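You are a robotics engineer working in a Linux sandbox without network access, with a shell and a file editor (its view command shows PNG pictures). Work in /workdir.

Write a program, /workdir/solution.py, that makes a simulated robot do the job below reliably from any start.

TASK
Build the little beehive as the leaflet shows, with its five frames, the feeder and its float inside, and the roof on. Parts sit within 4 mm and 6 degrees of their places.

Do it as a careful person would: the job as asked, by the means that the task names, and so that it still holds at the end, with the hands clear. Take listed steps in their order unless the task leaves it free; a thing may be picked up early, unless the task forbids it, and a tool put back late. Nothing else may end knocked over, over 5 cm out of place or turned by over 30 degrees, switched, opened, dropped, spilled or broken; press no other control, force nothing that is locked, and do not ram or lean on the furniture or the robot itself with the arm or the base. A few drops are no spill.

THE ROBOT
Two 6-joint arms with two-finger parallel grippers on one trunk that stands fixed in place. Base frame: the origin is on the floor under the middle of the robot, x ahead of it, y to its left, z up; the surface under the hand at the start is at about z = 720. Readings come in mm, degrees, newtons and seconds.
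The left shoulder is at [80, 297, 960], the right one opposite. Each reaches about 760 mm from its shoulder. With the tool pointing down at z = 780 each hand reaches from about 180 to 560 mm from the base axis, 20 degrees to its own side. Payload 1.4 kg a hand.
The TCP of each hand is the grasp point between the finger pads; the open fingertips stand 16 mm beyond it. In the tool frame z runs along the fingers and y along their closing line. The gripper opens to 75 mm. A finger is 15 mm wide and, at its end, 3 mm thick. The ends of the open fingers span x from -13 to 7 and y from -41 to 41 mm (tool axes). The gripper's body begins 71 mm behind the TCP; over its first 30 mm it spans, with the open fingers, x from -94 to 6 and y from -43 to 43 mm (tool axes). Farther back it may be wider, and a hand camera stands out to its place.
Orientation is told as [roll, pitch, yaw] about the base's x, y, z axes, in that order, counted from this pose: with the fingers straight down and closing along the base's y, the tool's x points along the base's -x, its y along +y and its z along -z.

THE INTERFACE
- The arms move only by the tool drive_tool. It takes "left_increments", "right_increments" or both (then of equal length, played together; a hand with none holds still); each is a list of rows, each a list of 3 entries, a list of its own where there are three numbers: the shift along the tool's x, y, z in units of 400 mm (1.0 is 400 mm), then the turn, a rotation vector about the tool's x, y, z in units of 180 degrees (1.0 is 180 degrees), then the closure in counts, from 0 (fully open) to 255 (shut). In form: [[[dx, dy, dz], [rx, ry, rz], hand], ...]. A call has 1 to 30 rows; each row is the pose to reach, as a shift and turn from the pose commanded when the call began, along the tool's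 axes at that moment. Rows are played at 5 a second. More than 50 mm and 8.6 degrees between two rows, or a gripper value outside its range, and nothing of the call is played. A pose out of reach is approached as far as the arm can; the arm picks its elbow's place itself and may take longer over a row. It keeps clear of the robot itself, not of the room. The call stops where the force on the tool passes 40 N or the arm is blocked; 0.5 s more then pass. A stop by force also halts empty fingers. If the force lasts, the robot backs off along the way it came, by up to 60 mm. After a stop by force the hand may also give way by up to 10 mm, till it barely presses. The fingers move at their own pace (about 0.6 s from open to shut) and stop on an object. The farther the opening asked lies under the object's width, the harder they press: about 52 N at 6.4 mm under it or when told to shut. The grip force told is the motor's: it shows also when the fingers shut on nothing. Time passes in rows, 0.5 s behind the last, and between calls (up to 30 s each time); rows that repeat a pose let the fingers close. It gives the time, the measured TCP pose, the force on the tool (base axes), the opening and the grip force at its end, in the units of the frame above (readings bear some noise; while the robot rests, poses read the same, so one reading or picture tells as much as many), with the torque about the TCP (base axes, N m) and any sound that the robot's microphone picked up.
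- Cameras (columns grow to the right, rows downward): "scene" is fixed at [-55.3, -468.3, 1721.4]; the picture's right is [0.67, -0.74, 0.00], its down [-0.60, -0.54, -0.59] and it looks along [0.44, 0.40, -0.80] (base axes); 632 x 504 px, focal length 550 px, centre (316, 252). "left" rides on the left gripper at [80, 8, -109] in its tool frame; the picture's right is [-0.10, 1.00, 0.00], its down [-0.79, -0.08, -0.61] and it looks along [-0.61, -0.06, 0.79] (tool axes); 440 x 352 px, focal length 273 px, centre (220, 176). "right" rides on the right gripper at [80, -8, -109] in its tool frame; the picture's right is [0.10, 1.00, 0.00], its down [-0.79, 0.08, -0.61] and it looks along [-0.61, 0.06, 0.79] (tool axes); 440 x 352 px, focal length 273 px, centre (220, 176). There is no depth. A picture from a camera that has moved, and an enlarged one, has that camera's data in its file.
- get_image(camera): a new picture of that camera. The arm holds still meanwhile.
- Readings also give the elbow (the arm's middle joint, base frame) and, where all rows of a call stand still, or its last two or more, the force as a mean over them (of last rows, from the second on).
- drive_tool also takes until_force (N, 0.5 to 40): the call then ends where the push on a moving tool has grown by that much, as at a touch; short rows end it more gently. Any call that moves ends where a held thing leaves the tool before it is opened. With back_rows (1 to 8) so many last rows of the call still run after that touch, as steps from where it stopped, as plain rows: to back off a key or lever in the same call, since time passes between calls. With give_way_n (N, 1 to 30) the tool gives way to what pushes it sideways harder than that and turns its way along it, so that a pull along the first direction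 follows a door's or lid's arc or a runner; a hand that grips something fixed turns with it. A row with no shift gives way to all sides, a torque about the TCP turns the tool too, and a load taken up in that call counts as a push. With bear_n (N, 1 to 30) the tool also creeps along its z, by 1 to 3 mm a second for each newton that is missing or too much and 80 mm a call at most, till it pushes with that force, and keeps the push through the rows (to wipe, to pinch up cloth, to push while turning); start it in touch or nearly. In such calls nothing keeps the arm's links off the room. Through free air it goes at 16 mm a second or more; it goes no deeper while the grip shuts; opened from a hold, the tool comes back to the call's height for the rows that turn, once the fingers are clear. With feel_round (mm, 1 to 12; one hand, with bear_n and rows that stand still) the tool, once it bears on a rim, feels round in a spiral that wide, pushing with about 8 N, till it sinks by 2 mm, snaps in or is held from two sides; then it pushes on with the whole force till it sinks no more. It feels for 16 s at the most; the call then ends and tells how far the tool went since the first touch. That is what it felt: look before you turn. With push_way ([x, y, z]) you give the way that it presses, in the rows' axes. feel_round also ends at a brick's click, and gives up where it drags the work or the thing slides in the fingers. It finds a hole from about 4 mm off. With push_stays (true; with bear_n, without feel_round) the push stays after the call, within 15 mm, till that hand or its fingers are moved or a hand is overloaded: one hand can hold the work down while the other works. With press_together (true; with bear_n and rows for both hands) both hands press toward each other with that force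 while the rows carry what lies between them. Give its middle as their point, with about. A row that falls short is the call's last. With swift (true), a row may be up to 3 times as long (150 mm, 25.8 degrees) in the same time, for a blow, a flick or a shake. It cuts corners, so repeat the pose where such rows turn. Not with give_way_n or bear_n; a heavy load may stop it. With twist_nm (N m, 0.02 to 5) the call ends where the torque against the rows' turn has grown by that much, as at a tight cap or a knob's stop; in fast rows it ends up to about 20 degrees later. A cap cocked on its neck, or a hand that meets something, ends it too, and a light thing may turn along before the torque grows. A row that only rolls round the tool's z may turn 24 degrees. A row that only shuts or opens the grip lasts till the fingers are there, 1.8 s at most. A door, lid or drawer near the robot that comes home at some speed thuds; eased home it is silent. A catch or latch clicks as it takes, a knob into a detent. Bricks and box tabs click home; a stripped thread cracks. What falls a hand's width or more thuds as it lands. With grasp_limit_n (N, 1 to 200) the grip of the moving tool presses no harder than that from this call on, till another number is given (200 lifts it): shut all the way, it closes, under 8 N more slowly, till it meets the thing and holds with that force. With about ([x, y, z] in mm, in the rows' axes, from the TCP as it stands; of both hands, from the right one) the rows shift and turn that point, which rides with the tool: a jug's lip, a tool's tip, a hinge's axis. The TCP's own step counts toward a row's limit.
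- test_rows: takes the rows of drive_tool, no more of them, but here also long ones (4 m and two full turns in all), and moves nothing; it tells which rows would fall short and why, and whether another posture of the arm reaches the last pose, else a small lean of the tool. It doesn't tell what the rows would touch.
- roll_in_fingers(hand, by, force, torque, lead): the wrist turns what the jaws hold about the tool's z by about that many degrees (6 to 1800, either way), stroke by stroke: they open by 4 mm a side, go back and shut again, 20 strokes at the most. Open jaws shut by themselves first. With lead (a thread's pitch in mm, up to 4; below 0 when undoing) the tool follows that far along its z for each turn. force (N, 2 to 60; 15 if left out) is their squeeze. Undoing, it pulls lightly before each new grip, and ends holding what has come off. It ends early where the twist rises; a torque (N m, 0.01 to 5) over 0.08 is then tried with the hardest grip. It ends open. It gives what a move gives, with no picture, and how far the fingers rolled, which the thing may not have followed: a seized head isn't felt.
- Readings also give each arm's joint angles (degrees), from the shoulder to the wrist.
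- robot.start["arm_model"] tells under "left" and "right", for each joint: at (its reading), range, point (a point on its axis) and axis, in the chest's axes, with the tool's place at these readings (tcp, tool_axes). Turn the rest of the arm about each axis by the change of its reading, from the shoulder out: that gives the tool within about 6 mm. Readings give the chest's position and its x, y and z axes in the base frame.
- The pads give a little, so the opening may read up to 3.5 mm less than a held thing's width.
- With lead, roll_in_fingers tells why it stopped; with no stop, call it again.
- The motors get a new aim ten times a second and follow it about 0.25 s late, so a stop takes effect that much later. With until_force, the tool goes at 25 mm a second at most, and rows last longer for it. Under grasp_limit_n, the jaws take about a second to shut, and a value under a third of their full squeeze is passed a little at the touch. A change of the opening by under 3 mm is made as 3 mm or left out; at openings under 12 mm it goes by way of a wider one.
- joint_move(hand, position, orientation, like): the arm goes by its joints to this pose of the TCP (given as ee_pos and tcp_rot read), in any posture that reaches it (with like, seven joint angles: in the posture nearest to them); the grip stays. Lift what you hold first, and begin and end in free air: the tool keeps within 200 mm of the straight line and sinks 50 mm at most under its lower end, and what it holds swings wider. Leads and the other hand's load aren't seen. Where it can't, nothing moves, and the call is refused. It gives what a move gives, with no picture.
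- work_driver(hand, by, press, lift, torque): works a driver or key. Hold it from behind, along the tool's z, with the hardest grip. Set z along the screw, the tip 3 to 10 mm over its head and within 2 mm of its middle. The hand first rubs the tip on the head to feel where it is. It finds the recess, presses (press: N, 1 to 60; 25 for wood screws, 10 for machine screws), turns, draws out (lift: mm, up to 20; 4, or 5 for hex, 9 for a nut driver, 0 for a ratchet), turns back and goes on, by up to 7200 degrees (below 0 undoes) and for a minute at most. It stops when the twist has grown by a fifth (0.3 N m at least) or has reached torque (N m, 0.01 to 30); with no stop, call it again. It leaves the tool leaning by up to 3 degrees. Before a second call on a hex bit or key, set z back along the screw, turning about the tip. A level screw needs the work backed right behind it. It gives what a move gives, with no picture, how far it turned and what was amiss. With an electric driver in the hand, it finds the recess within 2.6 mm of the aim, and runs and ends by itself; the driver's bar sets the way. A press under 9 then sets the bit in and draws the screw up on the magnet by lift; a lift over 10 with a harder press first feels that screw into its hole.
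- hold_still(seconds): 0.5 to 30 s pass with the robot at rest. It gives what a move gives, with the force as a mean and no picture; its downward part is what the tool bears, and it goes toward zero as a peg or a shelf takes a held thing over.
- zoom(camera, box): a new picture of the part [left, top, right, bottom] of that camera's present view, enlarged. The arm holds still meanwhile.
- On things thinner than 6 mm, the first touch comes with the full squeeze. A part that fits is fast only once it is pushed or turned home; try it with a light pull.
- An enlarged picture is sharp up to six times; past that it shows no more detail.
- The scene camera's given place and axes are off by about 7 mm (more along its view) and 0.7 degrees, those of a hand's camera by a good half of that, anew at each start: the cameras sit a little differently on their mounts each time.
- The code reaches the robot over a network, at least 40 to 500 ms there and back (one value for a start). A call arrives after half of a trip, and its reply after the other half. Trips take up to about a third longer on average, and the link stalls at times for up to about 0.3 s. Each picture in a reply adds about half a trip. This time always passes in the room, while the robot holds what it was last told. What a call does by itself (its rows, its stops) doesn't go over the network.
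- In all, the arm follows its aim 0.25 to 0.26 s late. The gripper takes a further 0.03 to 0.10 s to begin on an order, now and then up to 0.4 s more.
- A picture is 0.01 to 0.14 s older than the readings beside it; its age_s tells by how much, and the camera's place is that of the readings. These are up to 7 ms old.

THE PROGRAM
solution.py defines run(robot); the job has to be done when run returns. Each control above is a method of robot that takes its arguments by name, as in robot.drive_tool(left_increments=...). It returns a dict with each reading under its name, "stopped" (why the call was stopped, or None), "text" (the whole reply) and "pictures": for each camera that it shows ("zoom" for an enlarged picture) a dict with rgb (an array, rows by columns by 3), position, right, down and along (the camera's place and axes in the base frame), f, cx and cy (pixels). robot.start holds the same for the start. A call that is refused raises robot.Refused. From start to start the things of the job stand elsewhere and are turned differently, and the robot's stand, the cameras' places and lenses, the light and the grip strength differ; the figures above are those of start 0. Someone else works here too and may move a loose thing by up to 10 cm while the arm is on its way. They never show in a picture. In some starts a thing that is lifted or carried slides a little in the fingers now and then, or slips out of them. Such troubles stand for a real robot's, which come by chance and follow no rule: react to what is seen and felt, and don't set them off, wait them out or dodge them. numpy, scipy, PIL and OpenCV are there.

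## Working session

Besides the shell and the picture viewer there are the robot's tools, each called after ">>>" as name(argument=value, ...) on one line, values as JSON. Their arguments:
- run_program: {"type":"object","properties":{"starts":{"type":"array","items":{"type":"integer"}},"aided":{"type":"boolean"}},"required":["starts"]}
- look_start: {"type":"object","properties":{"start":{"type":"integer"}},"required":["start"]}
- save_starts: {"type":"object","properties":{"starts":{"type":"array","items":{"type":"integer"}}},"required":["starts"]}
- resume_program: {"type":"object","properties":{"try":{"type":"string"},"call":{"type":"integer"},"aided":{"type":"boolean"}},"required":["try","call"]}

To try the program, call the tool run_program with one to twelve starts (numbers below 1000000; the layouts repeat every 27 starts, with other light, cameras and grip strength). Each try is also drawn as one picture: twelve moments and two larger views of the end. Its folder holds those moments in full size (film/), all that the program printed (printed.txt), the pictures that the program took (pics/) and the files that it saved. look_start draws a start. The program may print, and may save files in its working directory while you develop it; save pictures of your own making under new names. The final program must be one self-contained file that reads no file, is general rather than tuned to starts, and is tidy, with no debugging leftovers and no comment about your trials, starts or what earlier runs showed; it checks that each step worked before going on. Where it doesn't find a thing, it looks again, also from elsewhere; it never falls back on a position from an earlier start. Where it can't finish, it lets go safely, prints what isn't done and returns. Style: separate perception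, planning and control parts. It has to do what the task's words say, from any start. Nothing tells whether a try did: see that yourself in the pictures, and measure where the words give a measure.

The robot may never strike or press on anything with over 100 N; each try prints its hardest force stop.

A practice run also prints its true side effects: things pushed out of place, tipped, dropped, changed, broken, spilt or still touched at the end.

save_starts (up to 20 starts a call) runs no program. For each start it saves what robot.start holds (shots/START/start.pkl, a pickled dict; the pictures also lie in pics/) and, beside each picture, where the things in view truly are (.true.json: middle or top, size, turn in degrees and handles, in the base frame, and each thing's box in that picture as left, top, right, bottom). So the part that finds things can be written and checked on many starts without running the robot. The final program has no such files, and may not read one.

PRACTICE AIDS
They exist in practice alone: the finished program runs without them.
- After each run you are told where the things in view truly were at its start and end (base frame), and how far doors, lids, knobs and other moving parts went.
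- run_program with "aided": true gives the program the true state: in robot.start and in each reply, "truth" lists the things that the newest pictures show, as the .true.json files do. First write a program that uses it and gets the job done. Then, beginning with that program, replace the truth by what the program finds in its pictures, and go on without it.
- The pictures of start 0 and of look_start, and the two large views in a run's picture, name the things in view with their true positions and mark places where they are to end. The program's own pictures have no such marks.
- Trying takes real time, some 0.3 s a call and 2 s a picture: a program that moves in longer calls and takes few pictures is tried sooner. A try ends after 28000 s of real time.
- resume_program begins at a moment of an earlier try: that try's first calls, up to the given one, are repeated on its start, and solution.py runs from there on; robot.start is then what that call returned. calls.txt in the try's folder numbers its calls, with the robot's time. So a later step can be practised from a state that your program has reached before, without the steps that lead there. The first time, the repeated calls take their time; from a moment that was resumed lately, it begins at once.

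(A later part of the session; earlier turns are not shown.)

```bash
cd /workdir; cat src/m1_base.py src/m2_shapes.py
```

```text
"""Builds the little beehive with two arms.

Parts of this file, in order: geometry, the kit's shapes, perception (belief, tracking, search),
planning, control, and the job itself. Units are mm, degrees (radians in twists) and seconds.
"""
import itertools

import cv2
import numpy as np

# ======================================================================================
# Geometry: poses are 4x4 matrices, twists are (shift, rotation vector)
# ======================================================================================

TABLE = 720.0
SIDES = ("left", "right")
DEG = np.pi / 180


def step(twist):
    T = np.eye(4)
    T[:3, :3] = cv2.Rodrigues(np.array(twist[3:], float))[0]
    T[:3, 3] = twist[:3]
    return T


def twist_of(T):
    R = T[:3, :3]
    axis = np.array([R[2, 1] - R[1, 2], R[0, 2] - R[2, 0], R[1, 0] - R[0, 1]]) / 2
    if np.trace(R) < 2.999:
        axis = cv2.Rodrigues(np.ascontiguousarray(R))[0].ravel()
    return np.r_[T[:3, 3], axis]


def shift(x=0.0, y=0.0, z=0.0):
    T = np.eye(4)
    T[:3, 3] = x, y, z
    return T


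def turn(axis, degrees):
    """Turn about the axis 'x', 'y' or 'z'; an array of angles gives an array of poses."""
    i, j = {"x": (1, 2), "y": (2, 0), "z": (0, 1)}[axis]
    angle = np.asarray(degrees, float) * DEG
    T = np.tile(np.eye(4), angle.shape + (1, 1))
    T[..., i, i] = T[..., j, j] = np.cos(angle)
    T[..., j, i] = np.sin(angle)
    T[..., i, j] = -np.sin(angle)
    return T


def inv(T):
    out = np.eye(4)
    out[:3, :3] = T[:3, :3].T
    out[:3, 3] = -T[:3, 3] @ T[:3, :3]
    return out


def moved(T, points):
    return np.asarray(points, float) @ T[:3, :3].T + T[:3, 3]


def adjoint(T):
    """Takes a twist in the axes of T to one in the base frame."""
    R, (x, y, z) = T[:3, :3], T[:3, 3]
    A = np.zeros((6, 6))
    A[:3, :3] = A[3:, 3:] = R
    A[:3, 3:] = np.array([[0, -z, y], [z, 0, -x], [-y, x, 0]]) @ R
    return A


def gap(A, B):
    """Distance (mm) and angle (degrees) between two poses."""
    twist = twist_of(inv(A) @ B)
    return np.linalg.norm(twist[:3]), np.linalg.norm(twist[3:]) / DEG


def between(A, B, mm, degrees):
    """Poses on the straight way from A (left out) to B, in steps of at most this size."""
    distance, angle = gap(A, B)
    count = max(1, int(np.ceil(max(distance / mm, angle / degrees))))
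    twist = twist_of(inv(A) @ B)
    return [A @ step(twist * k / count) for k in range(1, count + 1)]


def yaw_of(T):
    return np.arctan2(T[1, 0], T[0, 0]) / DEG


def on_table(x, y, yaw=0.0):
    return shift(x, y, TABLE) @ turn("z", yaw)


DOWN = turn("y", 180)


def pose_from_reading(position, rpy):
    return shift(*position) @ turn("z", rpy[2]) @ turn("y", rpy[1]) @ turn("x", rpy[0]) @ DOWN


# The arm: each joint as (offset from the one before, axis); the fingers lie beside the roll axis.
UPPER_ARM, FOREARM, ELBOW_OFFSET, WRIST, HAND, HAND_OFFSET = 264.0, 245.0, 60.0, 73.9, 166.5, 44.0
JOINTS = (((0, 0, 0), "z"), ((20, 0, 0), "y"), ((0, 0, UPPER_ARM), "y"),
          ((-ELBOW_OFFSET, 0, FOREARM), "y"), ((0, 0, WRIST), "x"), ((0, 0, 0), "z"))
SHOULDER = {"left": np.array([60.0, 300.0, 960.0]), "right": np.array([60.0, -300.0, 960.0])}
JOINT_LOW = np.array([-110.0, -88.0, 26.0, -88.0, -88.0, -118.0])
JOINT_HIGH = np.array([110.0, 118.0, 175.0, 88.0, 88.0, 118.0])


def link_poses(base, angles):
    """The poses of the six links and, last, of the tool."""
    poses = [base]
    for (offset, axis), angle in zip(JOINTS, angles):
        poses.append(poses[-1] @ shift(*offset) @ turn(axis, angle))
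    return poses[1:] + [poses[-1] @ shift(HAND_OFFSET, 0, HAND)]


def joint_angles(side, tool):
    """Joint angles for one tool pose or many; the arm is stretched toward what is out of reach."""
    across, fingers, position = (np.moveaxis(tool[..., :3, k], -1, 0) for k in (0, 2, 3))
    x, y, z = (position[k] - HAND * fingers[k] - HAND_OFFSET * across[k] - SHOULDER[side][k] for k in range(3))
    pan = np.arctan2(y, x)
    cos, sin = np.cos(pan), np.sin(pan)
    swing = np.arcsin(np.clip(sin * fingers[0] - cos * fingers[1], -1, 1))
    pitch = np.arctan2(cos * fingers[0] + sin * fingers[1], fingers[2]) % (2 * np.pi)
    out = np.hypot(x, y) - JOINTS[1][0][0] - WRIST * np.sin(pitch)
    up = z - WRIST * np.cos(pitch)
    lower = np.hypot(FOREARM, ELBOW_OFFSET)
    bend = np.arccos(np.clip((out ** 2 + up ** 2 - UPPER_ARM ** 2 - lower ** 2) / (2 * UPPER_ARM * lower), -1, 1))
    lift = np.arctan2(out, up) - np.arctan2(lower * np.sin(bend), UPPER_ARM + lower * np.cos(bend))
    elbow = bend + np.arctan2(ELBOW_OFFSET, FOREARM)
    radial, sideways = cos * across[0] + sin * across[1], cos * across[1] - sin * across[0]
    roll = np.arctan2(np.cos(swing) * sideways + np.sin(swing) * (np.sin(pitch) * radial + np.cos(pitch) * across[2]),
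                      np.cos(pitch) * radial - np.sin(pitch) * across[2])
    return np.stack([pan, lift, elbow, pitch - lift - elbow, swing, roll], -1) / DEG


def slack(side, tool):
    """How many degrees the tightest joint has left at one tool pose or many."""
    angles = joint_angles(side, np.asarray(tool))
    return np.minimum(angles - JOINT_LOW, JOINT_HIGH - angles).min(-1)
from m1_base import *

# ======================================================================================
# Shapes of the kit and of the robot: unions of boxes. A part's origin is the middle of its
# foot, x runs along it, z is up. The hive's front is its -y side.
# ======================================================================================

# Colour of a top and of a side face as (red - green, blue - green, brightness), all logarithmic
# and counted from the table's colour, and the spread of the first two.
MATERIALS = {
    "table": ((0, 0, 0), (0, 0, -0.5), 0.045),
    "white": ((-0.04, 0.03, 0.33), (0, -0.02, -0.22), 0.05),
    "blue": ((-0.35, 0.34, -0.19), (-0.28, 0.30, -0.67), 0.08),
    "wood": ((0.31, -0.23, -0.35), (0.34, -0.28, -0.72), 0.06),
    "pine": ((0.15, -0.35, 0.07), (0.19, -0.39, -0.54), 0.065),
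    "cork": ((0.21, -0.31, 0.0), (0.24, -0.35, -0.55), 0.065),
    "comb": ((0.33, -0.84, -1.0), (0.33, -0.84, -1.3), 0.16),
    "green": ((-0.63, -0.36, -0.26), (-0.49, -0.38, -1.04), 0.11),
    "felt": ((-0.26, -0.11, -0.41), (-0.25, -0.11, -0.56), 0.055),
    "red": ((0.74, -0.05, -0.25), (0.75, -0.09, -0.65), 0.11),
    "steel": ((0.0, 0.03, 0.1), (0.12, -0.07, -0.8), 0.13),
    "robot": ((-0.05, 0.09, -0.8), (-0.05, 0.09, -1.1), 0.07),
}
MATERIAL = {name: k for k, name in enumerate(MATERIALS)}
COLOUR = np.array([m[:2] for m in MATERIALS.values()], np.float32)
COLOUR_SPREAD = np.array([m[2] for m in MATERIALS.values()], np.float32)
SAMPLE_STEP = 1.5


class Shape:
    """Boxes, and samples of the edges that a camera can see on them."""

    def __init__(self, boxes, lines=None):
        corners = np.array([b[:3] for b in boxes], float)
        self.low, self.high = corners.min(2), corners.max(2)
        self.material = np.array([MATERIAL[b[3]] for b in boxes])
        self.bounds = np.array([self.low.min(0), self.high.max(0)])
        self.middle = self.bounds.mean(0)
        self.corners = np.array(list(itertools.product(*self.bounds.T)))
        runs = list(self._box_edges()) if lines is None else [self._line(*line) for line in lines]
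        runs = [run for run in runs if len(run[0])]
        self.points = np.concatenate([run[0] for run in runs] + [np.zeros((0, 3))])
        self.along = np.concatenate([np.tile(run[1], (len(run[0]), 1)) for run in runs] + [np.zeros((0, 3))])
        self.edge = np.repeat(np.arange(len(runs)), [len(run[0]) for run in runs]).astype(int)

    @staticmethod
    def _line(a, b):
        a, b = np.array(a, float), np.array(b, float)
        length = np.linalg.norm(b - a)
        count = max(1, round(length / SAMPLE_STEP))
        return a + np.outer((np.arange(count) + 0.5) / count, b - a), (b - a) / length

    def _box_edges(self):
        """The stretches of the boxes' edges where the surface of the union bends."""
        for low, high in zip(self.low, self.high):
            for axis, su, sv in itertools.product(range(3), (-1, 1), (-1, 1)):
                u, v = np.eye(3)[(axis + 1) % 3] * su, np.eye(3)[(axis + 2) % 3] * sv
                start = np.where(u + v > 0, high, low)
                points, along = self._line(start, np.where(np.arange(3) == axis, high, start))
                beside, other, across = (self.distance(points + 0.05 * d) <= 0 for d in (u - v, v - u, u + v))
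                convex, concave = ~(beside | other | across), across & (beside != other)
                rounding = 0.15 * (u + v) * convex[:, None]
                yield (points - rounding)[convex | concave], along

    def distance(self, points):
        """Distance of points from the shape, below zero inside."""
        out = np.maximum(self.low - points[:, None], points[:, None] - self.high)
        return (np.linalg.norm(np.maximum(out, 0), axis=2) + np.minimum(out.max(2), 0)).min(1)


def block(half_x, half_y, z, material):
    return [((-half_x, half_x), (-half_y, half_y), z, material)]


def mirrored(boxes, axes):
    for axis in axes:
        k = "xy".index(axis)
        boxes = boxes + [b[:k] + ((-b[k][0], -b[k][1]),) + b[k + 1:] for b in boxes]
    return boxes


def ring(radius, z, sides=24):
    rim = moved_ring(radius, z, sides)
    return list(zip(rim, np.roll(rim, 1, axis=0)))


def moved_ring(radius, z, sides):
    return turn("z", np.arange(sides) * 360 / sides)[:, :3] @ [radius, 0, z, 1]


def disc(radius, z, material):
    return [b for a in np.arange(9, 90, 12) * DEG for b in block(radius * np.cos(a), radius * np.sin(a), z, material)]


FLOOR_TOP, POST_TOP, WALL_HEIGHT = 14.7, 129.7, 115.0
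END_WALL_X, LONG_WALL_Y, SLOT_Y = 106.3, 76.3, 12.05
LEDGE_TOP, SLOT_BOTTOM, NOTCH_BOTTOM, LUG_BOTTOM = 87.9, 76.0, 20.0, 85.5


def floor_boxes():
    z = (FLOOR_TOP, POST_TOP)
    post = [((101.3, 117), (71.3, 87), z, "wood"), ((95.4, 101.3), (81.7, 87), z, "wood"),
            ((111.7, 117), (65.4, 71.3), z, "wood"), ((95.4, 100.7), (65.4, 70.7), z, "wood")]
    holder = [((40.6, 47.9), (-101, -83.5), (FLOOR_TOP, 30.3), "wood"),
              ((34.3, 40.6), (-101, -95.9), (FLOOR_TOP, 30.3), "wood")]
    landing = [((-70, 70), (-125.2, -87), (0, FLOOR_TOP), "wood")]
    return block(117, 87, (0, FLOOR_TOP), "wood") + landing + mirrored(post, "xy") + mirrored(holder, "x")


def long_wall_boxes(material):
    z = (68.5, LEDGE_TOP)
    ledge = [((-92.5, 92.5), (-9.9, -5), z, "pine"), ((-92.5, 92.5), (-18, -14.2), z, "pine"),
             ((-90.7, 90.7), (-14.2, -9.9), (z[0], SLOT_BOTTOM), "pine")]
    return block(99, 5, (0, WALL_HEIGHT), material) + ledge + mirrored([((90.7, 92.5), (-14.2, -9.9), z, "pine")], "x")


def runner_boxes():
    teeth = [((max(-90, x - 7.2), min(90, x + 7.2)), (-1.9, 1.9), (NOTCH_BOTTOM, 30), "steel") for x in range(-90, 91, 30)]
    return block(90, 1.9, (0, NOTCH_BOTTOM), "steel") + teeth


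SHAPES = {
    "floor": Shape(floor_boxes()),
    "end wall": Shape(block(69, 5, (0, WALL_HEIGHT), "white")),
    "back wall": Shape(long_wall_boxes("white")),
    "front wall": Shape(long_wall_boxes("blue")),
    "entrance block": Shape(block(40, 6, (8.6, 30), "red") + mirrored([((10.2, 40), (-6, 6), (0, 8.6), "red")], "x")),
    "runner": Shape(runner_boxes()),
    "frame": Shape(block(69, 7, (LUG_BOTTOM, 93), "pine") + block(48, 1.5, (0, LUG_BOTTOM), "comb")
                   + mirrored([((48, 55), (-10, 10), (0, 84.6), "pine")], "x")),
    "feeder": Shape(block(52, 8, (0, 3), "green") + mirrored([((-55, 55), (8, 11), (0, 93), "green")], "y")
                    + mirrored([((52, 55), (-8, 8), (0, 93), "green"), ((55, 69), (-7, 7), (LUG_BOTTOM, 93), "green")], "x")),
    "float": Shape(block(48, 6, (0, 12), "pine")),
    "crown board": Shape(block(116, 86, (6, 11.3), "pine") + mirrored([((43.2, 56.8), (-60, 60), (11.3, 28), "wood")], "x")),
    "cork": Shape(disc(17, (12, 24), "cork") + disc(12, (0, 12), "cork"), ring(17, 24) + ring(17, 12)),
    "roof": Shape(block(127, 97, (0, 50), "felt") + block(83.5, 8.6, (50, 68), "wood")),
    "wall rack": Shape([((-113, 113), (-13.7, 141.3), (0, 35.5), "wood")]),
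    "runner rack": Shape([((-104, 104), (-10.5, 44), (0, 17.5), "wood")]),
    "frame rack": Shape([((-69, 69), (-220.4, 18.7), (0, 17.3), "wood")]),
}

# What stands in each rack: name, kind and the place of its slot.
RACKS = {
    "wall rack": [("back wall", "back wall", 0), ("front wall", "front wall", 53.1),
                  ("end wall 1", "end wall", 90.3), ("end wall 2", "end wall", 127.4)],
    "runner rack": [("runner 1", "runner", 0), ("runner 2", "runner", 33)],
    "frame rack": [(f"frame {k + 1}", "frame", -40.05 * k) for k in range(5)] + [("feeder", "feeder", -200.25)],
}
RACK_SEAT = 8.0


def finger_thickness(height):
    return 3.2 + 0.21 * height if height < 28 else min(30.0, 9.1 + 0.5 * (height - 28))


def finger_shape(sign):
    """A finger in tool axes, counted from its pad: a stack of boxes, with its straight edges as lines."""
    heights = (0, 2, 4, 7, 10, 14, 18, 23, 28, 35, 43, 52, 61, 75, 87)
    boxes = [((-6.5 - 0.95 * (a + b) / 2 if b <= 61 else -94, 6.5), (0, sign * finger_thickness((a + b) / 2)),
              (16 - b, 16 - a), "robot") for a, b in zip(heights, heights[1:])]
    return Shape(boxes, [])


FINGERS = {sign: finger_shape(sign) for sign in (-1, 1)}
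PALM = Shape([((-94, 9), (-44, 44), (-105, -62), "robot"), ((-80, -8), (-36, 36), (-200, -105), "robot"),
              ((-150, -80), (-36, 36), (-200, -130), "robot"), ((-14, 72), (-10, 10), (-136, -116), "robot"),
              ((68, 102), (-24, 24), (-138, -103), "robot")], [])
LINKS = {1: Shape([((-40, 40), (-45, 45), (-45, UPPER_ARM + 40), "robot")], []),
         2: Shape([((-100, 35), (-45, 45), (-40, 60), "robot"), ((-92, -28), (-36, 36), (60, FOREARM + 35), "robot")], []),
         3: Shape([((-45, 45), (-45, 45), (-35, WRIST + 35), "robot")], [])}
TRUNK = Shape([((-80, 160), (-420, 420), (812, 893), "robot"), ((-72, -18), (-27, 27), (893, 1500), "robot")]
              + mirrored([((10, 110), (250, 350), (893, 1000), "robot")], "y"), [])


def hand_shapes(tool, opening):
    return [(PALM, tool)] + [(FINGERS[sign], tool @ shift(0, sign * opening / 2, 0)) for sign in (-1, 1)]
```

```bash
cd /workdir; cat src/m3_belief.py src/m4_track.py
```

```text
from m2_shapes import *

# ======================================================================================
# Perception 1: the belief. One Kalman filter holds the poses of all things and cameras and
# the errors of both arms, so that every picture improves all of them.
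# ======================================================================================


def spread(mm, degrees):
    """Standard deviations of a twist; each argument is one number or three."""
    return np.r_[np.broadcast_to(mm, 3), np.broadcast_to(degrees, 3) * DEG]


class Node:
    """A pose that is counted from a parent: another node, an arm's tool, or the base frame (None)."""

    def __init__(self, name, shape, parent, local, index):
        self.name, self.shape, self.parent, self.local, self.index = name, shape, parent, local, index

    @property
    def pose(self):
        return self.local if self.parent is None else self.parent.pose @ self.local

    def jacobian(self, size):
        J = np.zeros((6, size)) if self.parent is None else self.parent.jacobian(size)
        J[:, self.index] += adjoint(self.pose)
        return J


class ArmModel:
    """Where an arm truly is, given its reading: offsets, sag and backlash of its joints."""

    # Rows: fixed offset, sag under the hand's weight, backlash, and a rest that changes as the arm moves.
    EXPECTED = np.array([[0] * 6, [0, 0.4, 0, 1.5, 2.0, 1.0], [0, 0, 0, 0.1, 0.1, 0.05], [0] * 6])
    SPREAD = np.array([[2.0] * 6, [0, 0.8, 0.8, 1.2, 1.5, 1.5], [0, 0.05, 0.05, 0.08, 0.08, 0.08], [0.11] + [0.08] * 5])
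    PAN_PLAY = 0.16
    HAND_MASS_AT = (-40, 0, -110)

    def __init__(self, belief, side, reading, mount):
        self.side, self.name = side, side
        self.base = belief.add_node(side + " base", None, None, shift(*SHOULDER[side]), spread(5, 0.9))
        self.errors, self.index = self.EXPECTED.copy(), belief.add_states(self.SPREAD.ravel())
        self.mount = mount
        self.camera = belief.add_node(side + " camera", None, self, mount, spread(3, 0.4))
        self.reading, self.opening = reading, 75.0
        self.refresh()

    def refresh(self):
        self.links, self.levers = self.predict(self.reading)
        self.pose = self.links[-1]

    def predict(self, reading):
        angles = joint_angles(self.side, reading)
        links = link_poses(shift(*SHOULDER[self.side]), angles)
        mass = moved(links[-1], self.HAND_MASS_AT)
        torque = np.array([np.cross(mass - T[:3, 3], [0, 0, -1]) @ T[:3, "xyz".index(axis)]
                           for T, (_, axis) in zip(links, JOINTS)])
        levers = np.array([np.ones(6), torque / 300, np.tanh(torque / 3), np.ones(6)])
        return link_poses(self.base.pose, angles + (levers * self.errors).sum(0)), levers

    def command_for(self, tool):
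        """The reading at which the tool truly stands at this pose."""
        reading = tool
        for _ in range(3):
            reading = reading @ inv(self.predict(reading)[0][-1]) @ tool
        return reading

    def jacobian(self, size):
        J = self.base.jacobian(size)
        axes = np.array([adjoint(T)[:, 3 + "xyz".index(axis)] for T, (_, axis) in zip(self.links, JOINTS)]).T
        J[:, self.index] += np.tile(axes, 4) * self.levers.ravel() * DEG
        return J

    def shapes(self):
        return hand_shapes(self.pose, self.opening) + [(shape, self.links[k]) for k, shape in LINKS.items()]


def camera_pose(picture):
    T = shift(*picture["position"])
    u, _, v = np.linalg.svd(np.array([picture["right"], picture["down"], picture["along"]]).T)
    T[:3, :3] = u @ v
    return T


def tool_reading(reply, side):
    return pose_from_reading(reply[side + "_ee_pos"], reply[side + "_tcp_rot"])


class Belief:
    def __init__(self, start):
        self.cov = np.zeros((0, 0))
        self.nodes, self.things, self.arms = [], {}, {}
        pictures = start["pictures"]
        self.cameras = {"scene": self.add_node("scene camera", None, None, camera_pose(pictures["scene"]), spread(6, 0.6))}
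        for side in SIDES:
            reading = tool_reading(start, side)
            self.arms[side] = ArmModel(self, side, reading, inv(reading) @ camera_pose(pictures[side]))
            self.cameras[side] = self.arms[side].camera

    def add_states(self, deviations):
        old = len(self.cov)
        self.cov = np.pad(self.cov, (0, len(deviations)))
        self.cov[old:, old:] = np.diag(np.square(deviations))
        return slice(old, len(self.cov))

    def add_node(self, name, shape, parent, local, deviations):
        self.nodes.append(Node(name, shape, parent, local, self.add_states(deviations)))
        return self.nodes[-1]

    def put(self, name, shape, parent, local, deviations):
        """Sets a thing at a new pose, forgetting what was known of it."""
        known = [node for node in self.nodes if node.name == name]
        thing = known[0] if known else self.add_node(name, shape, parent, local, deviations)
        thing.parent, thing.local = parent, local
        self.cov[thing.index] = self.cov[:, thing.index] = 0
        self.loosen(thing, deviations)
        self.things[name] = thing
        return thing

    def forget(self, names):
        for name in names:
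            self.things.pop(name, None)

    def loosen(self, node, deviations, about=(0, 0, 0)):
        """The node may have moved by this much, turning about a point of its own."""
        A = adjoint(shift(*about))
        self.cov[node.index, node.index] += A @ np.diag(np.square(deviations)) @ A.T

    def attach(self, thing, parent):
        """From now on the thing moves with this parent."""
        size, pose = len(self.cov), thing.pose
        F = np.eye(size)
        F[thing.index] = adjoint(inv(pose)) @ (thing.jacobian(size) - (0 if parent is None else parent.jacobian(size)))
        self.cov = F @ self.cov @ F.T
        thing.parent, thing.local = parent, pose if parent is None else inv(parent.pose) @ pose

    def correct(self, change):
        for node in self.nodes:
            node.local = node.local @ step(change[node.index])
        for arm in self.arms.values():
            arm.errors = arm.errors + change[arm.index].reshape(4, 6)
            arm.refresh()

    def arm_moved(self, side, readings, slow=False, jolt=0.0):
        """Follows an arm through these readings; jolt (degrees) is what a contact or a load may add."""
        arm = self.arms[side]
        travel = np.diff(joint_angles(side, np.array([arm.reading, *readings])), axis=0)
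        keep = np.exp(-np.abs(travel).sum(0) / 15 - 0.03 * (0.5 + np.abs(travel).sum()))
        play = arm.errors[3, 0]
        for pan in travel[:, 0]:
            play = np.clip(play - pan, -arm.PAN_PLAY, arm.PAN_PLAY)
        keep[0] = 0.8 * np.exp(-np.abs(travel[:, 0]).sum() / 0.4)
        arm.errors[3] *= keep
        arm.errors[3, 0] = 0.8 * play if slow else 0.0
        rest = slice(arm.index.stop - 6, arm.index.stop)
        self.cov[rest] *= keep[:, None]
        self.cov[:, rest] *= keep
        self.cov[rest, rest] += np.diag(arm.SPREAD[3] ** 2 * (1 - keep ** 2) + jolt ** 2)
        arm.reading = readings[-1]
        arm.refresh()

    def observe(self, thing, other, expected, deviations):
        """The thing is known to stand so, counted from the other node; an infinite deviation says nothing."""
        size, known = len(self.cov), np.isfinite(deviations)
        D = (adjoint(inv(thing.pose)) @ (thing.jacobian(size) - other.jacobian(size)))[known]
        gain = self.cov @ D.T @ np.linalg.inv(D @ self.cov @ D.T + np.diag(deviations[known] ** 2))
        self.correct(gain @ twist_of(inv(thing.pose) @ other.pose @ expected)[known])
        self.cov -= gain @ D @ self.cov
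        self.cov = (self.cov + self.cov.T) / 2

    def doubt(self, thing, other):
        """Largest standard deviation (mm) of the thing's corners as seen from the other node."""
        size = len(self.cov)
        D = adjoint(inv(thing.pose)) @ (thing.jacobian(size) - other.jacobian(size))
        A = np.array([adjoint(shift(*-corner))[:3] for corner in thing.shape.corners]) @ D
        return float(np.sqrt(np.einsum("cin,nm,cim->ci", A, self.cov, A, optimize=True).max()))

    def robot_shapes(self):
        return [(TRUNK, np.eye(4))] + [part for arm in self.arms.values() for part in arm.shapes()]
from m3_belief import *

# ======================================================================================
# Perception 2: tracking. The shapes' edges are laid over a picture, matched to edges of the
# right colours, and the belief is corrected by what is left between them.
# ======================================================================================


def colour_features(rgb):
    r, g, b = np.moveaxis(np.log(rgb.astype(np.float32) + 12), -1, 0)
    return np.stack([r - g, b - g, (r + g + b) / 3], -1)


def sample(image, uv):
    flat = (uv.reshape(len(uv), -1, 2) - 0.5).astype(np.float32)
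    values = cv2.remap(image, flat[..., 0], flat[..., 1], cv2.INTER_LINEAR, borderMode=cv2.BORDER_REPLICATE)
    return values.reshape(uv.shape[:-1] + image.shape[2:])


def cast(shapes, origin, rays):
    """For each ray: how far it gets, which shape it hits (-1: none), the material, and 1 if a side face."""
    depth = np.where(rays[:, 2] < -1e-3, (TABLE - 2 - origin[2]) / np.minimum(rays[:, 2], -1e-3), 1e5)
    owner, material, side = np.full(len(rays), -1), np.zeros(len(rays), int), np.zeros(len(rays), int)
    for k, (shape, T) in enumerate(shapes):
        start, inverse = (origin - T[:3, 3]) @ T[:3, :3], 1 / (T[:3, :3].T @ rays.T + 1e-12)
        a, b = (shape.bounds - start)[..., None] * inverse
        leave = np.maximum(a, b).min(0)
        near = np.nonzero((np.minimum(a, b).max(0) < np.minimum(leave, depth)) & (leave > 0))[0]
        if not len(near):
            continue
        a, b = ((corner - start).T[..., None] * inverse[:, None, near] for corner in (shape.low, shape.high))
        enter = np.minimum(a, b)
        reach = enter.max(0)
        reach[(reach > np.maximum(a, b).min(0)) | (reach < 0)] = 1e9
        box, column = reach.argmin(0), np.arange(len(near))
        closer = reach[box, column] < depth[near]
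        hit, box, column = near[closer], box[closer], column[closer]
        depth[hit], owner[hit], material[hit] = reach[box, column], k, shape.material[box]
        side[hit] = np.abs(T[2, enter[:, box, column].argmax(0)]) < 0.6
    return depth, owner, material, side


class Picture:
    """A picture with its camera, which may be shrunk for coarse work."""

    def __init__(self, camera, rgb, focal, centre, table_colour):
        self.camera, self.rgb, self.focal, self.centre = camera, rgb, focal, np.array(centre, float)
        self.size = np.array(rgb.shape[1::-1])
        self.table_colour = table_colour
        self.smooth = cv2.GaussianBlur(rgb.astype(np.float32), (0, 0), 0.7)

    def shrunk(self, factor):
        width, height = self.size // factor
        small = cv2.resize(self.rgb[:height * factor, :width * factor], (width, height), interpolation=cv2.INTER_AREA)
        return self if factor == 1 else Picture(self.camera, small, self.focal / factor, self.centre / factor, self.table_colour)

    def colours(self, uv):
        return colour_features(sample(self.smooth, uv)) - self.table_colour

    def project(self, points):
        local = moved(inv(self.camera.pose), points)
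        depth = np.maximum(local[..., 2], 1e-3)
        return self.centre + self.focal * local[..., :2] / depth[..., None], depth

    def inside(self, uv, margin=0):
        return ((uv > margin) & (uv < self.size - margin)).all(-1)

    def rays(self, uv):
        """Rays through pixels, scaled so that the way along them is the depth."""
        return np.c_[(uv - self.centre) / self.focal, np.ones(len(uv))] @ self.camera.pose[:3, :3].T

    def cast(self, shapes, uv):
        return cast(shapes, self.camera.pose[:3, 3], self.rays(uv))

    def pixels(self, spacing, low=(0, 0), high=None):
        high = self.size if high is None else high
        return np.stack(np.meshgrid(*(np.arange(a + spacing / 2, b, spacing) for a, b in zip(low, high))), -1)


def colour_misfit(colours, material, side):
    """Squared distance in hue from a material, in units of its spread, which is wider in the shade."""
    expected = COLOUR[material, side]
    shade = 1 + 1.6 * np.maximum(np.minimum(expected[..., 2], -0.5) - 0.15 - colours[..., 2], 0)
    return ((colours[..., :2] - expected[..., :2]) ** 2).sum(-1) / (COLOUR_SPREAD[material] * shade) ** 2


class Edges:
    """The edge samples that should show in a picture, and the edges found across each of them."""

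    SPACING, ASIDE, REACH = 5.0, 1.8, 13

    def __init__(self, picture, things, shapes):
        self.picture = picture
        columns = [self._samples(k, thing) for k, thing in enumerate(things)]
        self.thing, self.edge, self.points, self.uv, self.depth, self.normal = (np.concatenate(c) for c in zip(*columns))
        self.keep(picture.cast(shapes, self.uv)[0] > self.depth - 1.2)
        sides = [picture.cast(shapes, self.uv + sign * self.ASIDE * self.normal) for sign in (-1, 1)]
        owner, self.material, self.side = (np.stack([s[k] for s in sides], 1) for k in (1, 2, 3))
        contrast = np.diff(COLOUR[self.material, self.side], axis=1)[:, 0]
        self.keep((owner == self.thing[:, None]).any(1) & (self.material != MATERIAL["robot"]).all(1)
                  & ((np.abs(contrast).max(1) > 0.12) | (owner < 0).any(1)))
        if len(self.uv):
            self._find_candidates()

    def keep(self, mask):
        for name, value in vars(self).items():
            if isinstance(value, np.ndarray):
                setattr(self, name, value[mask])

    def _samples(self, k, thing):
        shape, T = thing.shape, thing.pose
        points = moved(T, shape.points)
        uv, depth = self.picture.project(points)
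        along = self.picture.project(points + SAMPLE_STEP * shape.along @ T[:3, :3].T)[0] - uv
        length = np.linalg.norm(along, axis=1) + 1e-9
        shown = (depth > 30) & self.picture.inside(uv, 5) & (points[:, 2] > TABLE + 2)
        chosen = shown & (np.diff(np.cumsum(np.minimum(length, self.SPACING) * shown) // self.SPACING, prepend=0) > 0)
        normal = (along / length[:, None])[:, ::-1] * [1, -1]
        return np.full(chosen.sum(), k), (shape.edge + 1000 * k)[chosen], points[chosen], uv[chosen], depth[chosen], normal[chosen]

    def _find_candidates(self):
        """Across each sample: where the picture has edges, and how well the colours on both sides fit."""
        across = np.arange(-self.REACH - 2, self.REACH + 2.1, 0.5)
        along = self.normal[:, ::-1] * [-1, 1]
        uv = self.uv[:, None] + across[:, None] * self.normal[:, None]
        profile = sum(sample(self.picture.smooth, uv + d * along[:, None]) for d in (-1.5, 0, 1.5)) / 3
        slope = np.linalg.norm(profile[:, 2:] - profile[:, :-2], axis=2)
        before, middle, after = slope[:, 2:-4], slope[:, 3:-3], slope[:, 4:-2]
        strength = middle / (profile[:, 4:-4].mean(2) + 25)
        peak = (middle > before) & (middle >= after) & (strength > 0.025)
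        self.offsets = across[4:-4] + 0.25 * (before - after) / np.minimum(before - 2 * middle + after, -1e-6) * peak
        colours = colour_features(profile) - self.picture.table_colour
        both = colours[:, :-8], colours[:, 8:]
        fit = peak * np.minimum(strength / 0.07, 1)
        for k, colour in enumerate(both):
            material, side = self.material[:, k, None], self.side[:, k, None]
            fit = fit * np.maximum(np.exp(-colour_misfit(colour, material, side) / 5), np.where(material == 0, 0.3, 0.01))
        expected = np.diff(COLOUR[self.material, self.side][..., 2], axis=1)
        self.fit = fit * np.maximum(np.exp(-((both[1] - both[0])[..., 2] - expected) ** 2 / 0.5), 0.15)

    def gradient(self):
        """How each sample moves across its edge (pixels) with a twist of its thing in the base frame."""
        C, picture = self.picture.camera.pose, self.picture
        local = np.c_[self.normal * picture.focal, -((self.uv - picture.centre) * self.normal).sum(1)]
        way = local / self.depth[:, None] @ C[:3, :3].T
        return np.c_[way, np.cross(self.points, way)]

    def match(self, expected, window):
        """The likeliest offset of each sample's edge near the expected one, and the trust in it."""
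        weights = self.fit * np.exp(-0.5 * ((self.offsets - expected[:, None]) / window[:, None]) ** 2)
        total = weights.sum(1)
        return (weights * self.offsets).sum(1) / (total + 1e-9), total / (total + 0.06)


class Fit:
    """One picture fitted to the belief. The belief is changed at once; settle or undo ends the matter."""

    def __init__(self, belief, picture, things, others=()):
        self.belief, self.picture, self.things = belief, picture, things
        self.others = [(thing.shape, thing.pose) for thing in others] + belief.robot_shapes()
        self.change = np.zeros(len(belief.cov))
        self.support, self.count, self.gain = np.zeros(len(things)), np.zeros(len(things), int), None

    def run(self, trust=None):
        """Works from a shrunk picture and wide windows, where the belief is vague, down to the full one."""
        widest = np.inf
        for _ in range(6):
            reach = min(widest, self._vagueness())
            factor = int(np.clip(np.ceil(reach / 6), 1, 4))
            last = reach < 1.6 and self.gain is not None
            self._round(self.picture.shrunk(factor), reach / factor, trust)
            widest = min(reach / 2.2, 1.5 if factor == 1 else 6.0 * (factor - 1))
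            if last or self.gain is None:
                break
        return self

    def _linearise(self):
        size = len(self.change)
        camera = self.picture.camera.jacobian(size)
        D = np.concatenate([thing.jacobian(size) - camera for thing in self.things])
        return D, D @ self.belief.cov @ D.T

    def _vagueness(self):
        """Standard deviation (pixels) of where the vaguest thing in view shows."""
        D, S = self._linearise()
        worst = 0.0
        for k, thing in enumerate(self.things):
            middle = moved(thing.pose, thing.shape.middle)
            uv, depth = self.picture.project(middle)
            if self.picture.inside(uv, -60) and depth > 30:
                A = self.picture.camera.pose[:3, :2].T @ adjoint(shift(*-middle))[:3] * self.picture.focal / depth
                worst = max(worst, np.sqrt(np.diag(A @ S[6 * k:6 * k + 6, 6 * k:6 * k + 6] @ A.T).max()))
        return 1.5 * worst + 1

    def _round(self, picture, widest, trust):
        edges = Edges(picture, self.things, [(thing.shape, thing.pose) for thing in self.things] + self.others)
        self.edges, self.count = edges, np.bincount(edges.thing, minlength=len(self.things))
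        if len(edges.uv) < 6:
            return
        D, S = self._linearise()
        A = np.zeros((len(edges.uv), len(D)))
        np.put_along_axis(A, 6 * edges.thing[:, None] + np.arange(6), edges.gradient(), 1)
        window = np.clip(1.5 * np.sqrt(np.maximum(((A @ S) * A).sum(1), 0)) + 1, 1, min(widest, 7))
        shared = (0.25 ** 2 + (0.12 * picture.focal / edges.depth) ** 2) / 2
        used = 1 if trust is None else trust[edges.thing]
        done, twists = D @ self.change, np.zeros(len(D))
        for _ in range(9):
            offsets, matched = edges.match(A @ twists, window)
            weights = used * matched / (np.maximum(window, 0.7) ** 2 / 2 + np.bincount(edges.edge, matched)[edges.edge] * shared)
            H = A.T @ (A * weights[:, None])
            inverse = np.linalg.inv(np.eye(len(D)) + H @ S)
            pull = inverse @ (A.T @ (weights * offsets) + H @ done)
            twists = S @ pull - done
            window = np.maximum(window * 0.76, 0.75)
        self.matched = edges.match(A @ twists, np.maximum(window, 0.9))[1]
        self.support = np.bincount(edges.thing, self.matched, len(self.things)) / np.maximum(self.count, 1)
        change = self.belief.cov @ (D.T @ pull)
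        self.belief.correct(change - self.change)
        self.change, self.gain = change, (D, inverse @ H)

    def seen(self, names):
        """The share of these things' edge samples that found an edge, and how many there were."""
        chosen = np.array([thing.name in names for thing in self.things])
        count = self.count[chosen].sum()
        return (self.support * self.count)[chosen].sum() / max(count, 1), count

    def undo(self):
        self.belief.correct(-self.change)
        self.change, self.gain = np.zeros_like(self.change), None

    def settle(self):
        if self.gain is not None:
            D, K = self.gain
            B = self.belief.cov @ D.T
            self.belief.cov -= B @ ((K + K.T) / 2) @ B.T
```

```bash
cd /workdir; cat src/m5_search.py src/m6_plan.py src/m7_control.py
```

```text
from m4_track import *

# ======================================================================================
# Perception 3: taking pictures, and searching them for things whose place isn't known
# ======================================================================================


def table_colour(rgb):
    """The colour of the commonest light and nearly grey pixels."""
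    colours = colour_features(cv2.GaussianBlur(rgb, (0, 0), 1.5)).reshape(-1, 3)
    colours, hue = colours[colours[:, 2] > np.percentile(colours[:, 2], 35)], np.array([0.07, -0.12])
    for radius in (0.1, 0.06, 0.04):
        distance = np.linalg.norm(colours[:, :2] - hue, axis=1)
        near = colours[distance <= max(radius, np.percentile(distance, 2))]
        hue = np.median(near[:, :2], axis=0)
    return np.median(near, axis=0)


def likeness(colours, material):
    """From 0 to 1: how well each colour suits a material, in the light or in the shade."""
    misfit = np.minimum(colour_misfit(colours, material, 0), colour_misfit(colours, material, 1))
    top, side = COLOUR[material, :, 2]
    misfit += (np.maximum(np.maximum(colours[..., 2] - top - 0.2, side - 0.45 - colours[..., 2]), 0) / 0.15) ** 2
    return 1 / (1 + 0.04 * np.exp(np.minimum(misfit, 40) / 2))


class Search:
    """Looks for a group of shapes on the table by comparing drawings of it with a picture's colours."""

    def __init__(self, picture, group, known):
        self.picture, self.group = picture, group
        corners = np.concatenate([moved(T, shape.corners) for shape, T in group])
        self.corners = np.array(list(itertools.product(*zip(corners.min(0), corners.max(0)))))
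        self.middle, self.length = self.corners.mean(0), np.ptp(corners, axis=0).max()
        axis = picture.rays(picture.size[None] / 2)[0]
        self.scale = picture.focal * max(-axis[2], 0.5) / (picture.camera.pose[2, 3] - TABLE)
        self.spacing = int(np.clip(self.length * self.scale / 45, 1, 8))
        small = picture.shrunk(self.spacing)
        colours = colour_features(cv2.GaussianBlur(small.rgb, (0, 0), 0.5)) - picture.table_colour
        coarse = max(1, 4 // self.spacing)
        pixels = small.pixels(coarse)
        covered = small.cast(known, pixels.reshape(-1, 2))[1].reshape(pixels.shape[:2]) >= 0
        covered = cv2.resize(covered.astype(np.uint8), tuple(small.size), interpolation=cv2.INTER_NEAREST)
        self.free = 1 - cv2.dilate(covered, np.ones((3, 3))).astype(np.float32)
        table = likeness(colours, MATERIAL["table"])
        materials = np.unique(np.concatenate([shape.material for shape, _ in group]))
        self.evidence = {m: (2 * likeness(colours, m) - 1 - table) * self.free for m in materials}
        self.alike = np.maximum(np.max(list(self.evidence.values()), axis=0), 0)
        self.small = small

    def _spot(self, uv):
        """The place at the group's middle height that shows at these pixels."""
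        origin, rays = self.small.camera.pose[:3, 3], self.small.rays(uv)
        return origin + rays * ((TABLE + self.middle[2] - origin[2]) / np.minimum(rays[:, 2:], -0.05))

    def seeds(self, material, allowed, count):
        """Places with much of this material around them."""
        width = self.length * self.scale / self.spacing
        heat = cv2.GaussianBlur(np.maximum(self.evidence[material], 0), (0, 0), width / 7).ravel()
        spots = self._spot(self.small.pixels(1).reshape(-1, 2))
        heat = heat * allowed(spots)
        for _ in range(count):
            if heat.max() < 0.06:
                return
            spot = spots[heat.argmax()]
            heat = heat * (np.linalg.norm(spots - spot, axis=1) > max(0.45 * self.length, 25))
            yield spot

    def _pose(self, spot, yaw):
        return on_table(*spot[:2], yaw) @ shift(-self.middle[0], -self.middle[1], 0)

    def compare(self, spot, yaw, leeway):
        """Score, best place within leeway (a share of the length), and the share of the group in view."""
        T = self._pose(spot, yaw)
        outline = self.small.project(moved(T, self.corners))[0]
        low, high = np.floor(outline.min(0)).astype(int) - 3, np.ceil(outline.max(0)).astype(int) + 3
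        if (high - low).max() > 200:
            return -np.inf, spot, 0.0
        pixels = self.small.pixels(1, low, high)
        _, owner, material, _ = self.small.cast([(shape, T @ local) for shape, local in self.group], pixels.reshape(-1, 2))
        inside, material = (owner >= 0).reshape(pixels.shape[:2]), material.reshape(pixels.shape[:2])
        around = (cv2.dilate(inside.astype(np.uint8), np.ones((5, 5))) > 0) & ~inside
        reach = max(1, int(leeway * (high - low).max()))
        window = self.small.pixels(1, low - reach, high + reach).astype(np.float32) - 0.5

        def total(image, mask):
            return cv2.matchTemplate(cv2.remap(image, window, None, cv2.INTER_NEAREST), mask.astype(np.float32), cv2.TM_CCORR)

        score = sum(total(image, inside & (material == m)) for m, image in self.evidence.items()) - 0.7 * total(self.alike, around)
        row, column = np.unravel_index(score.argmax(), score.shape)
        found = self._spot(self.small.project(spot)[0][None] + [column - reach, row - reach])[0]
        area = max(inside.sum(), 1)
        return score.max() / area, found, total(self.free, inside)[row, column] / area

    def best_near(self, spot, yaws):
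        """Score, share in view and pose of the best fit near this place, for each good yaw."""
        results = sorted(((*self.compare(spot, yaw, 0.3), yaw) for yaw in yaws), key=lambda r: -r[0])
        for _, spot, _, yaw in results[:3]:
            for turn_by in (5, 2.5) if len(yaws) > 1 else (0, 0):
                score, spot, share, yaw = max(((*self.compare(spot, a, 0.08), a) for a in {yaw - turn_by, yaw, yaw + turn_by}), key=lambda r: r[0])
            yield score, share, self._pose(spot, yaw)


# For the search: a thing's telling material and the yaws that look different.
LOOKS = {
    "wall rack": ("blue", [0]), "frame rack": ("pine", [0]), "roof": ("felt", range(0, 180, 15)),
    "floor": ("wood", range(0, 360, 15)), "runner rack": ("wood", [0]), "crown board": ("pine", range(0, 180, 15)),
    "entrance block": ("red", range(0, 180, 15)), "float": ("pine", range(0, 180, 10)), "cork": ("cork", [0]),
}


def within_work(spots):
    return (spots[:, 0] > 140) & (spots[:, 0] < 700) & (np.abs(spots[:, 1]) < 950)


class Eyes:
    def __init__(self, robot, belief):
        self.robot, self.belief = robot, belief
        self.lenses = robot.start["pictures"]
        self.table_colours = {name: table_colour(lens["rgb"]) for name, lens in self.lenses.items()}

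    def _picture(self, name, data):
        return Picture(self.belief.cameras[name], data["rgb"], data["f"], (data["cx"], data["cy"]), self.table_colours[name])

    def take(self, name, around=None):
        """A picture, enlarged as far as these points still show in it."""
        whole = self._picture(name, self.lenses[name])
        if around is not None:
            uv = np.clip(whole.project(around)[0], 0, whole.size)
            share = max(((np.ptp(uv, axis=0) + 12) / whole.size).max(), 1 / 5)
            if share < 0.85:
                low = np.clip((uv.min(0) + uv.max(0) - whole.size * share) / 2, 0, whole.size * (1 - share))
                box = [float(edge) for edge in (*low, *(low + whole.size * share))]
                return self._picture(name, self.robot.zoom(camera=name, box=box)["pictures"]["zoom"])
        return self._picture(name, self.robot.get_image(camera=name)["pictures"][name])

    def _fit(self, picture):
        """Fits the picture; things that don't show where they are believed to be get no say."""
        fit = Fit(self.belief, picture, list(self.belief.things.values())).run()
        doubtful = (fit.support < 0.3) & (fit.count > 0)
        if fit.count[doubtful].sum() > 12:
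            fit.undo()
            fit.run(trust=1.0 - doubtful)
        return fit

    def look(self, name, around=None):
        """Corrects the belief by one picture and returns the fit."""
        fit = self._fit(self.take(name, around))
        fit.settle()
        return fit

    def _try_pose(self, picture, name, pose):
        """Sets a thing, and what stands in it, at this pose and fits the picture."""
        thing = self.belief.put(name, SHAPES[name], None, pose, spread((5, 5, 0.1), (0.03, 0.03, 1 if name in RACKS else 4)))
        for part, kind, y in RACKS.get(name, ()):
            self.belief.put(part, SHAPES[kind], thing, shift(0, y, RACK_SEAT), spread((0.7, 0.3, 0.2), (0.3, 0.05, 0.1)))
        return Fit(self.belief, picture, list(self.belief.things.values())).run()

    def find(self, picture, name, allowed=within_work):
        """Searches a picture for a thing that isn't in the belief; puts it there if its edges bear it out."""
        material, yaws = LOOKS[name]
        names = [name] + [part for part, _, _ in RACKS.get(name, ())]
        group = [(SHAPES[name], np.eye(4))] + [(SHAPES[kind], shift(0, y, RACK_SEAT)) for _, kind, y in RACKS.get(name, ())]
        known = [(thing.shape, thing.pose) for thing in self.belief.things.values()] + self.belief.robot_shapes()
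        search = Search(picture, group, known)
        guesses = [guess for spot in search.seeds(MATERIAL[material], allowed, 4) for guess in search.best_near(spot, yaws)]
        rated = []
        for score, share, pose in sorted(guesses, key=lambda guess: -guess[0])[:4]:
            if share > 0.5 and score > 0.3 * share:
                fit = self._try_pose(picture, name, pose)
                support, count = fit.seen(names)
                rated.append((support + score, support, count, pose, score, share))
                fit.undo()
                self.belief.forget(names)
        self.rated = rated
        rated = [r for r in rated if r[1] > 0.55 and r[2] >= 8]
        if rated:
            self._try_pose(picture, name, max(rated, key=lambda r: r[0])[3]).settle()
        return bool(rated)
from m5_search import *

# ======================================================================================
# Planning: grasps, viewpoints and ways that are within reach and clear of everything
# ======================================================================================


def surface_points(shape, spacing):
    points = []
    for low, high in zip(shape.low, shape.high):
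        grid = np.array(list(itertools.product(*(np.linspace(a, b, int(np.ceil((b - a) / spacing)) + 1) for a, b in zip(low, high)))))
        points.append(grid[((grid == low) | (grid == high)).any(1)])
    return np.concatenate(points)


FINGER_POINTS = {sign: surface_points(shape, 12) for sign, shape in FINGERS.items()}
PALM_POINTS = surface_points(PALM, 18)
LINK_POINTS = {k: surface_points(LINKS[k], 30) for k in (2, 3)}
SKIN = {shape: surface_points(shape, 8) for shape in SHAPES.values()}


def clearance(points, shapes, most=40.0):
    """Least distance of the points from the shapes, up to most."""
    low, high = points.min(0), points.max(0)
    for shape, T in shapes:
        corners = moved(T, shape.corners)
        if (corners.min(0) < high + most).all() and (corners.max(0) > low - most).all():
            local = (points - T[:3, 3]) @ T[:3, :3]
            reach = max(most, 0)
            near = local[((local > shape.bounds[0] - reach) & (local < shape.bounds[1] + reach)).all(1)]
            if len(near):
                most = min(most, shape.distance(near).min())
    return most


def lifted(T, height):
    return shift(0, 0, height) @ T


def joint_way(side, start, goal):
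    """Tool poses on the straight way in joint space, without the start."""
    a, b = joint_angles(side, start), joint_angles(side, goal)
    count = int(np.ceil(max(np.abs(b - a).max() / 4, gap(start, goal)[0] / 25, 1)))
    return [link_poses(shift(*SHOULDER[side]), a + (b - a) * k / count)[-1] for k in range(1, count)] + [goal]


TABLE_TOP = (Shape([((-500, 1500), (-1500, 1500), (0, TABLE), "table")], []), np.eye(4))
BACKDROP = Shape([((122, 500), (-480, 90), (0, 400), "table")], [])


class Space:
    """What one arm, with its opening and its load, has to keep clear of."""

    def __init__(self, belief, side, opening, load=None, ignore=()):
        self.side, self.arm = side, belief.arms[side]
        carried = [thing for thing in belief.things.values() if load is not None and load in (thing, thing.parent)]
        self.fixed = [(TRUNK, np.eye(4)), TABLE_TOP]
        self.fixed += [(thing.shape, thing.pose) for thing in belief.things.values() if thing not in carried and thing not in ignore]
        if "runner rack" in belief.things:
            self.fixed.append((BACKDROP, belief.things["runner rack"].pose))
        self.other_arm = [part for arm in belief.arms.values() if arm is not self.arm for part in arm.shapes()]
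        self.hand = np.concatenate([PALM_POINTS] + [FINGER_POINTS[sign] + [0, sign * opening / 2, 0] for sign in (-1, 1)])
        self.hand = np.concatenate([self.hand] + [moved(inv(self.arm.pose) @ thing.pose, SKIN[thing.shape]) for thing in carried])

    def room(self, tool, most=40.0, other_arm=True):
        links = link_poses(shift(*SHOULDER[self.side]), joint_angles(self.side, tool))
        points = np.concatenate([moved(tool, self.hand)] + [moved(links[k], local) for k, local in LINK_POINTS.items()])
        room = clearance(points, self.fixed, most)
        return min(room, clearance(points, self.other_arm, most + 20) - 20) if other_arm else room

    def reaches(self, tool, margin=1.5):
        return slack(self.side, self.arm.command_for(tool)) > margin

    def _is_clear(self, way):
        """Whether the way keeps a margin that grows from what its two ends have."""
        along = np.r_[0, np.cumsum([gap(a, b)[0] for a, b in zip(way, way[1:])])]
        needed = np.minimum(self.room(way[0]) + 0.12 * along, self.room(way[-1]) + 0.12 * (along[-1] - along))
        order = np.argsort(np.abs(along - along[-1] / 2))
        return all(self.room(way[k], 20) > min(needed[k] - 1.5, 16) for k in order)

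    def _raised(self, tool, height):
        """Straight up to this height, as far as the arm reaches."""
        rises = [rise for rise in np.arange(10, height - tool[2, 3] + 10, 10)]
        reached = list(itertools.takewhile(lambda rise: slack(self.side, lifted(tool, rise)) > 5, rises))
        return lifted(tool, reached[-1] if reached else 0)

    def _tucked(self, tool):
        """The same bearing and roll, with the hand high and near the shoulder."""
        angles = joint_angles(self.side, tool)
        return link_poses(shift(*SHOULDER[self.side]), [angles[0], -5, 80, 75, 0, angles[5]])[-1]

    def route(self, goal):
        """Tool poses from where the arm stands to the goal, or None."""
        start = self.arm.pose
        for height, tucks in ((0, 0), (900, 0), (940, 0), (990, 0), (990, 1), (990, 2), (990, 3)):
            up, down = self._raised(start, height), self._raised(goal, height)
            stops = [up] + [self._tucked(T) for bit, T in ((1, up), (2, down)) if tucks & bit] + [down]
            way = [start] + between(start, up, 20, 5)
            way += [T for a, b in zip(stops, stops[1:]) for T in joint_way(self.side, a, b)] + between(down, goal, 20, 5)
            if self._is_clear(way):
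                return way[1:]
        return None


def viewpoints(belief, side, target, distance, elevation, bearing=None):
    """Tool poses from which the hand camera sees the target past the fingers, the best suited first."""
    arm = belief.arms[side]
    toward = target - SHOULDER[side]
    yaw, lean, tilt, far = (g.ravel() for g in np.meshgrid(np.arctan2(toward[1], toward[0]) / DEG + np.arange(-105, 106, 15),
                                                           np.arange(-30, 61, 10), np.arange(-45, 46, 15), distance * np.array([0.85, 1, 1.2])))
    tools = turn("z", yaw) @ turn("x", tilt) @ turn("y", -lean) @ DOWN
    rays = (tools @ arm.mount)[:, :3, :3] @ (np.array([0, -0.33, 1]) / np.hypot(0.33, 1))
    tools[:, :3, 3] = target - rays * far[:, None] - (tools @ arm.mount)[:, :3, 3]
    room = slack(side, tools)
    cost = np.abs(np.arcsin(-rays[:, 2]) / DEG - elevation) + 40 * np.abs(np.log(far / distance)) + 0.05 * np.abs(tilt) - 0.3 * np.minimum(room, 25)
    if bearing is not None:
        cost += 0.5 * np.abs((np.arctan2(rays[:, 1], rays[:, 0]) / DEG - bearing + 180) % 360 - 180)
    return [tools[k] for k in np.argsort(cost) if room[k] > 8]


def grasp(point, yaw, lean):
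    """The tool's pose in a part's axes, with the fingertips at this point."""
    return shift(*point) @ turn("z", yaw) @ turn("y", -lean) @ DOWN @ shift(0, 0, -16)
from m6_plan import *

# ======================================================================================
# Control
# ======================================================================================


class Trouble(Exception):
    """A step didn't go as planned."""


class Hand:
    """Moves one arm by true poses of its tool and keeps the belief up with it."""

    FAST, SLOW, CREEP = (45.0, 8.0), (14.0, 3.0), (3.0, 0.8)

    def __init__(self, robot, belief, side):
        self.robot, self.belief, self.side, self.model = robot, belief, side, belief.arms[side]
        self.command, self.closure, self.load = self.model.reading, 0, None
        self.reply = robot.start

    @property
    def pose(self):
        return self.model.pose

    def _play(self, commands, slow, jolt, **options):
        """Plays commanded poses; returns why the robot stopped, if it did."""
        for first in range(0, len(commands), 30):
            chunk = commands[first:first + 30]
            twists = [twist_of(inv(self.command) @ T) for T in chunk]
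            rows = [[(t[:3] / 400).tolist(), (t[3:] / np.pi).tolist(), self.closure] for t in twists]
            self.reply = self.robot.drive_tool(**{self.side + "_increments": rows}, **options)
            reading, stopped = tool_reading(self.reply, self.side), self.reply["stopped"]
            self.model.opening = self.reply[self.side + "_grip_width"]
            self.belief.arm_moved(self.side, chunk[:-1] * (not stopped) + [reading], slow and not stopped, jolt)
            self.command = reading if stopped else chunk[-1]
            if stopped:
                return stopped
        return None

    def move(self, poses, pace=SLOW, jolt=0.0, **options):
        commands = [self.command]
        for T in poses:
            commands += between(commands[-1], self.model.command_for(T), *pace)
        return self._play(commands[1:], pace != self.FAST, jolt, **options)

    def grip(self, opening, **options):
        self.closure = int(round(255 * (1 - np.clip(opening, 0, 75) / 75)))
        self._play([self.command] * 2, True, 0.05, **options)
        return self.model.opening

    def travel(self, goal, ignore=()):
        way = Space(self.belief, self.side, self.model.opening, self.load, ignore).route(goal)
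        if way is None:
            raise Trouble(f"no clear way for the {self.side} hand")
        rows, last = [], self.command
        commands = [self.model.command_for(T) for T in way]
        for command, following in zip(commands, commands[1:] + [None]):
            if following is None or (np.array(gap(last, following)) > self.FAST).any():
                rows += between(last, command, *self.FAST)
                last = command
        if self._play(rows, False, 0.0):
            raise Trouble(f"the {self.side} hand was stopped on its way: {self.reply['stopped']}")
```

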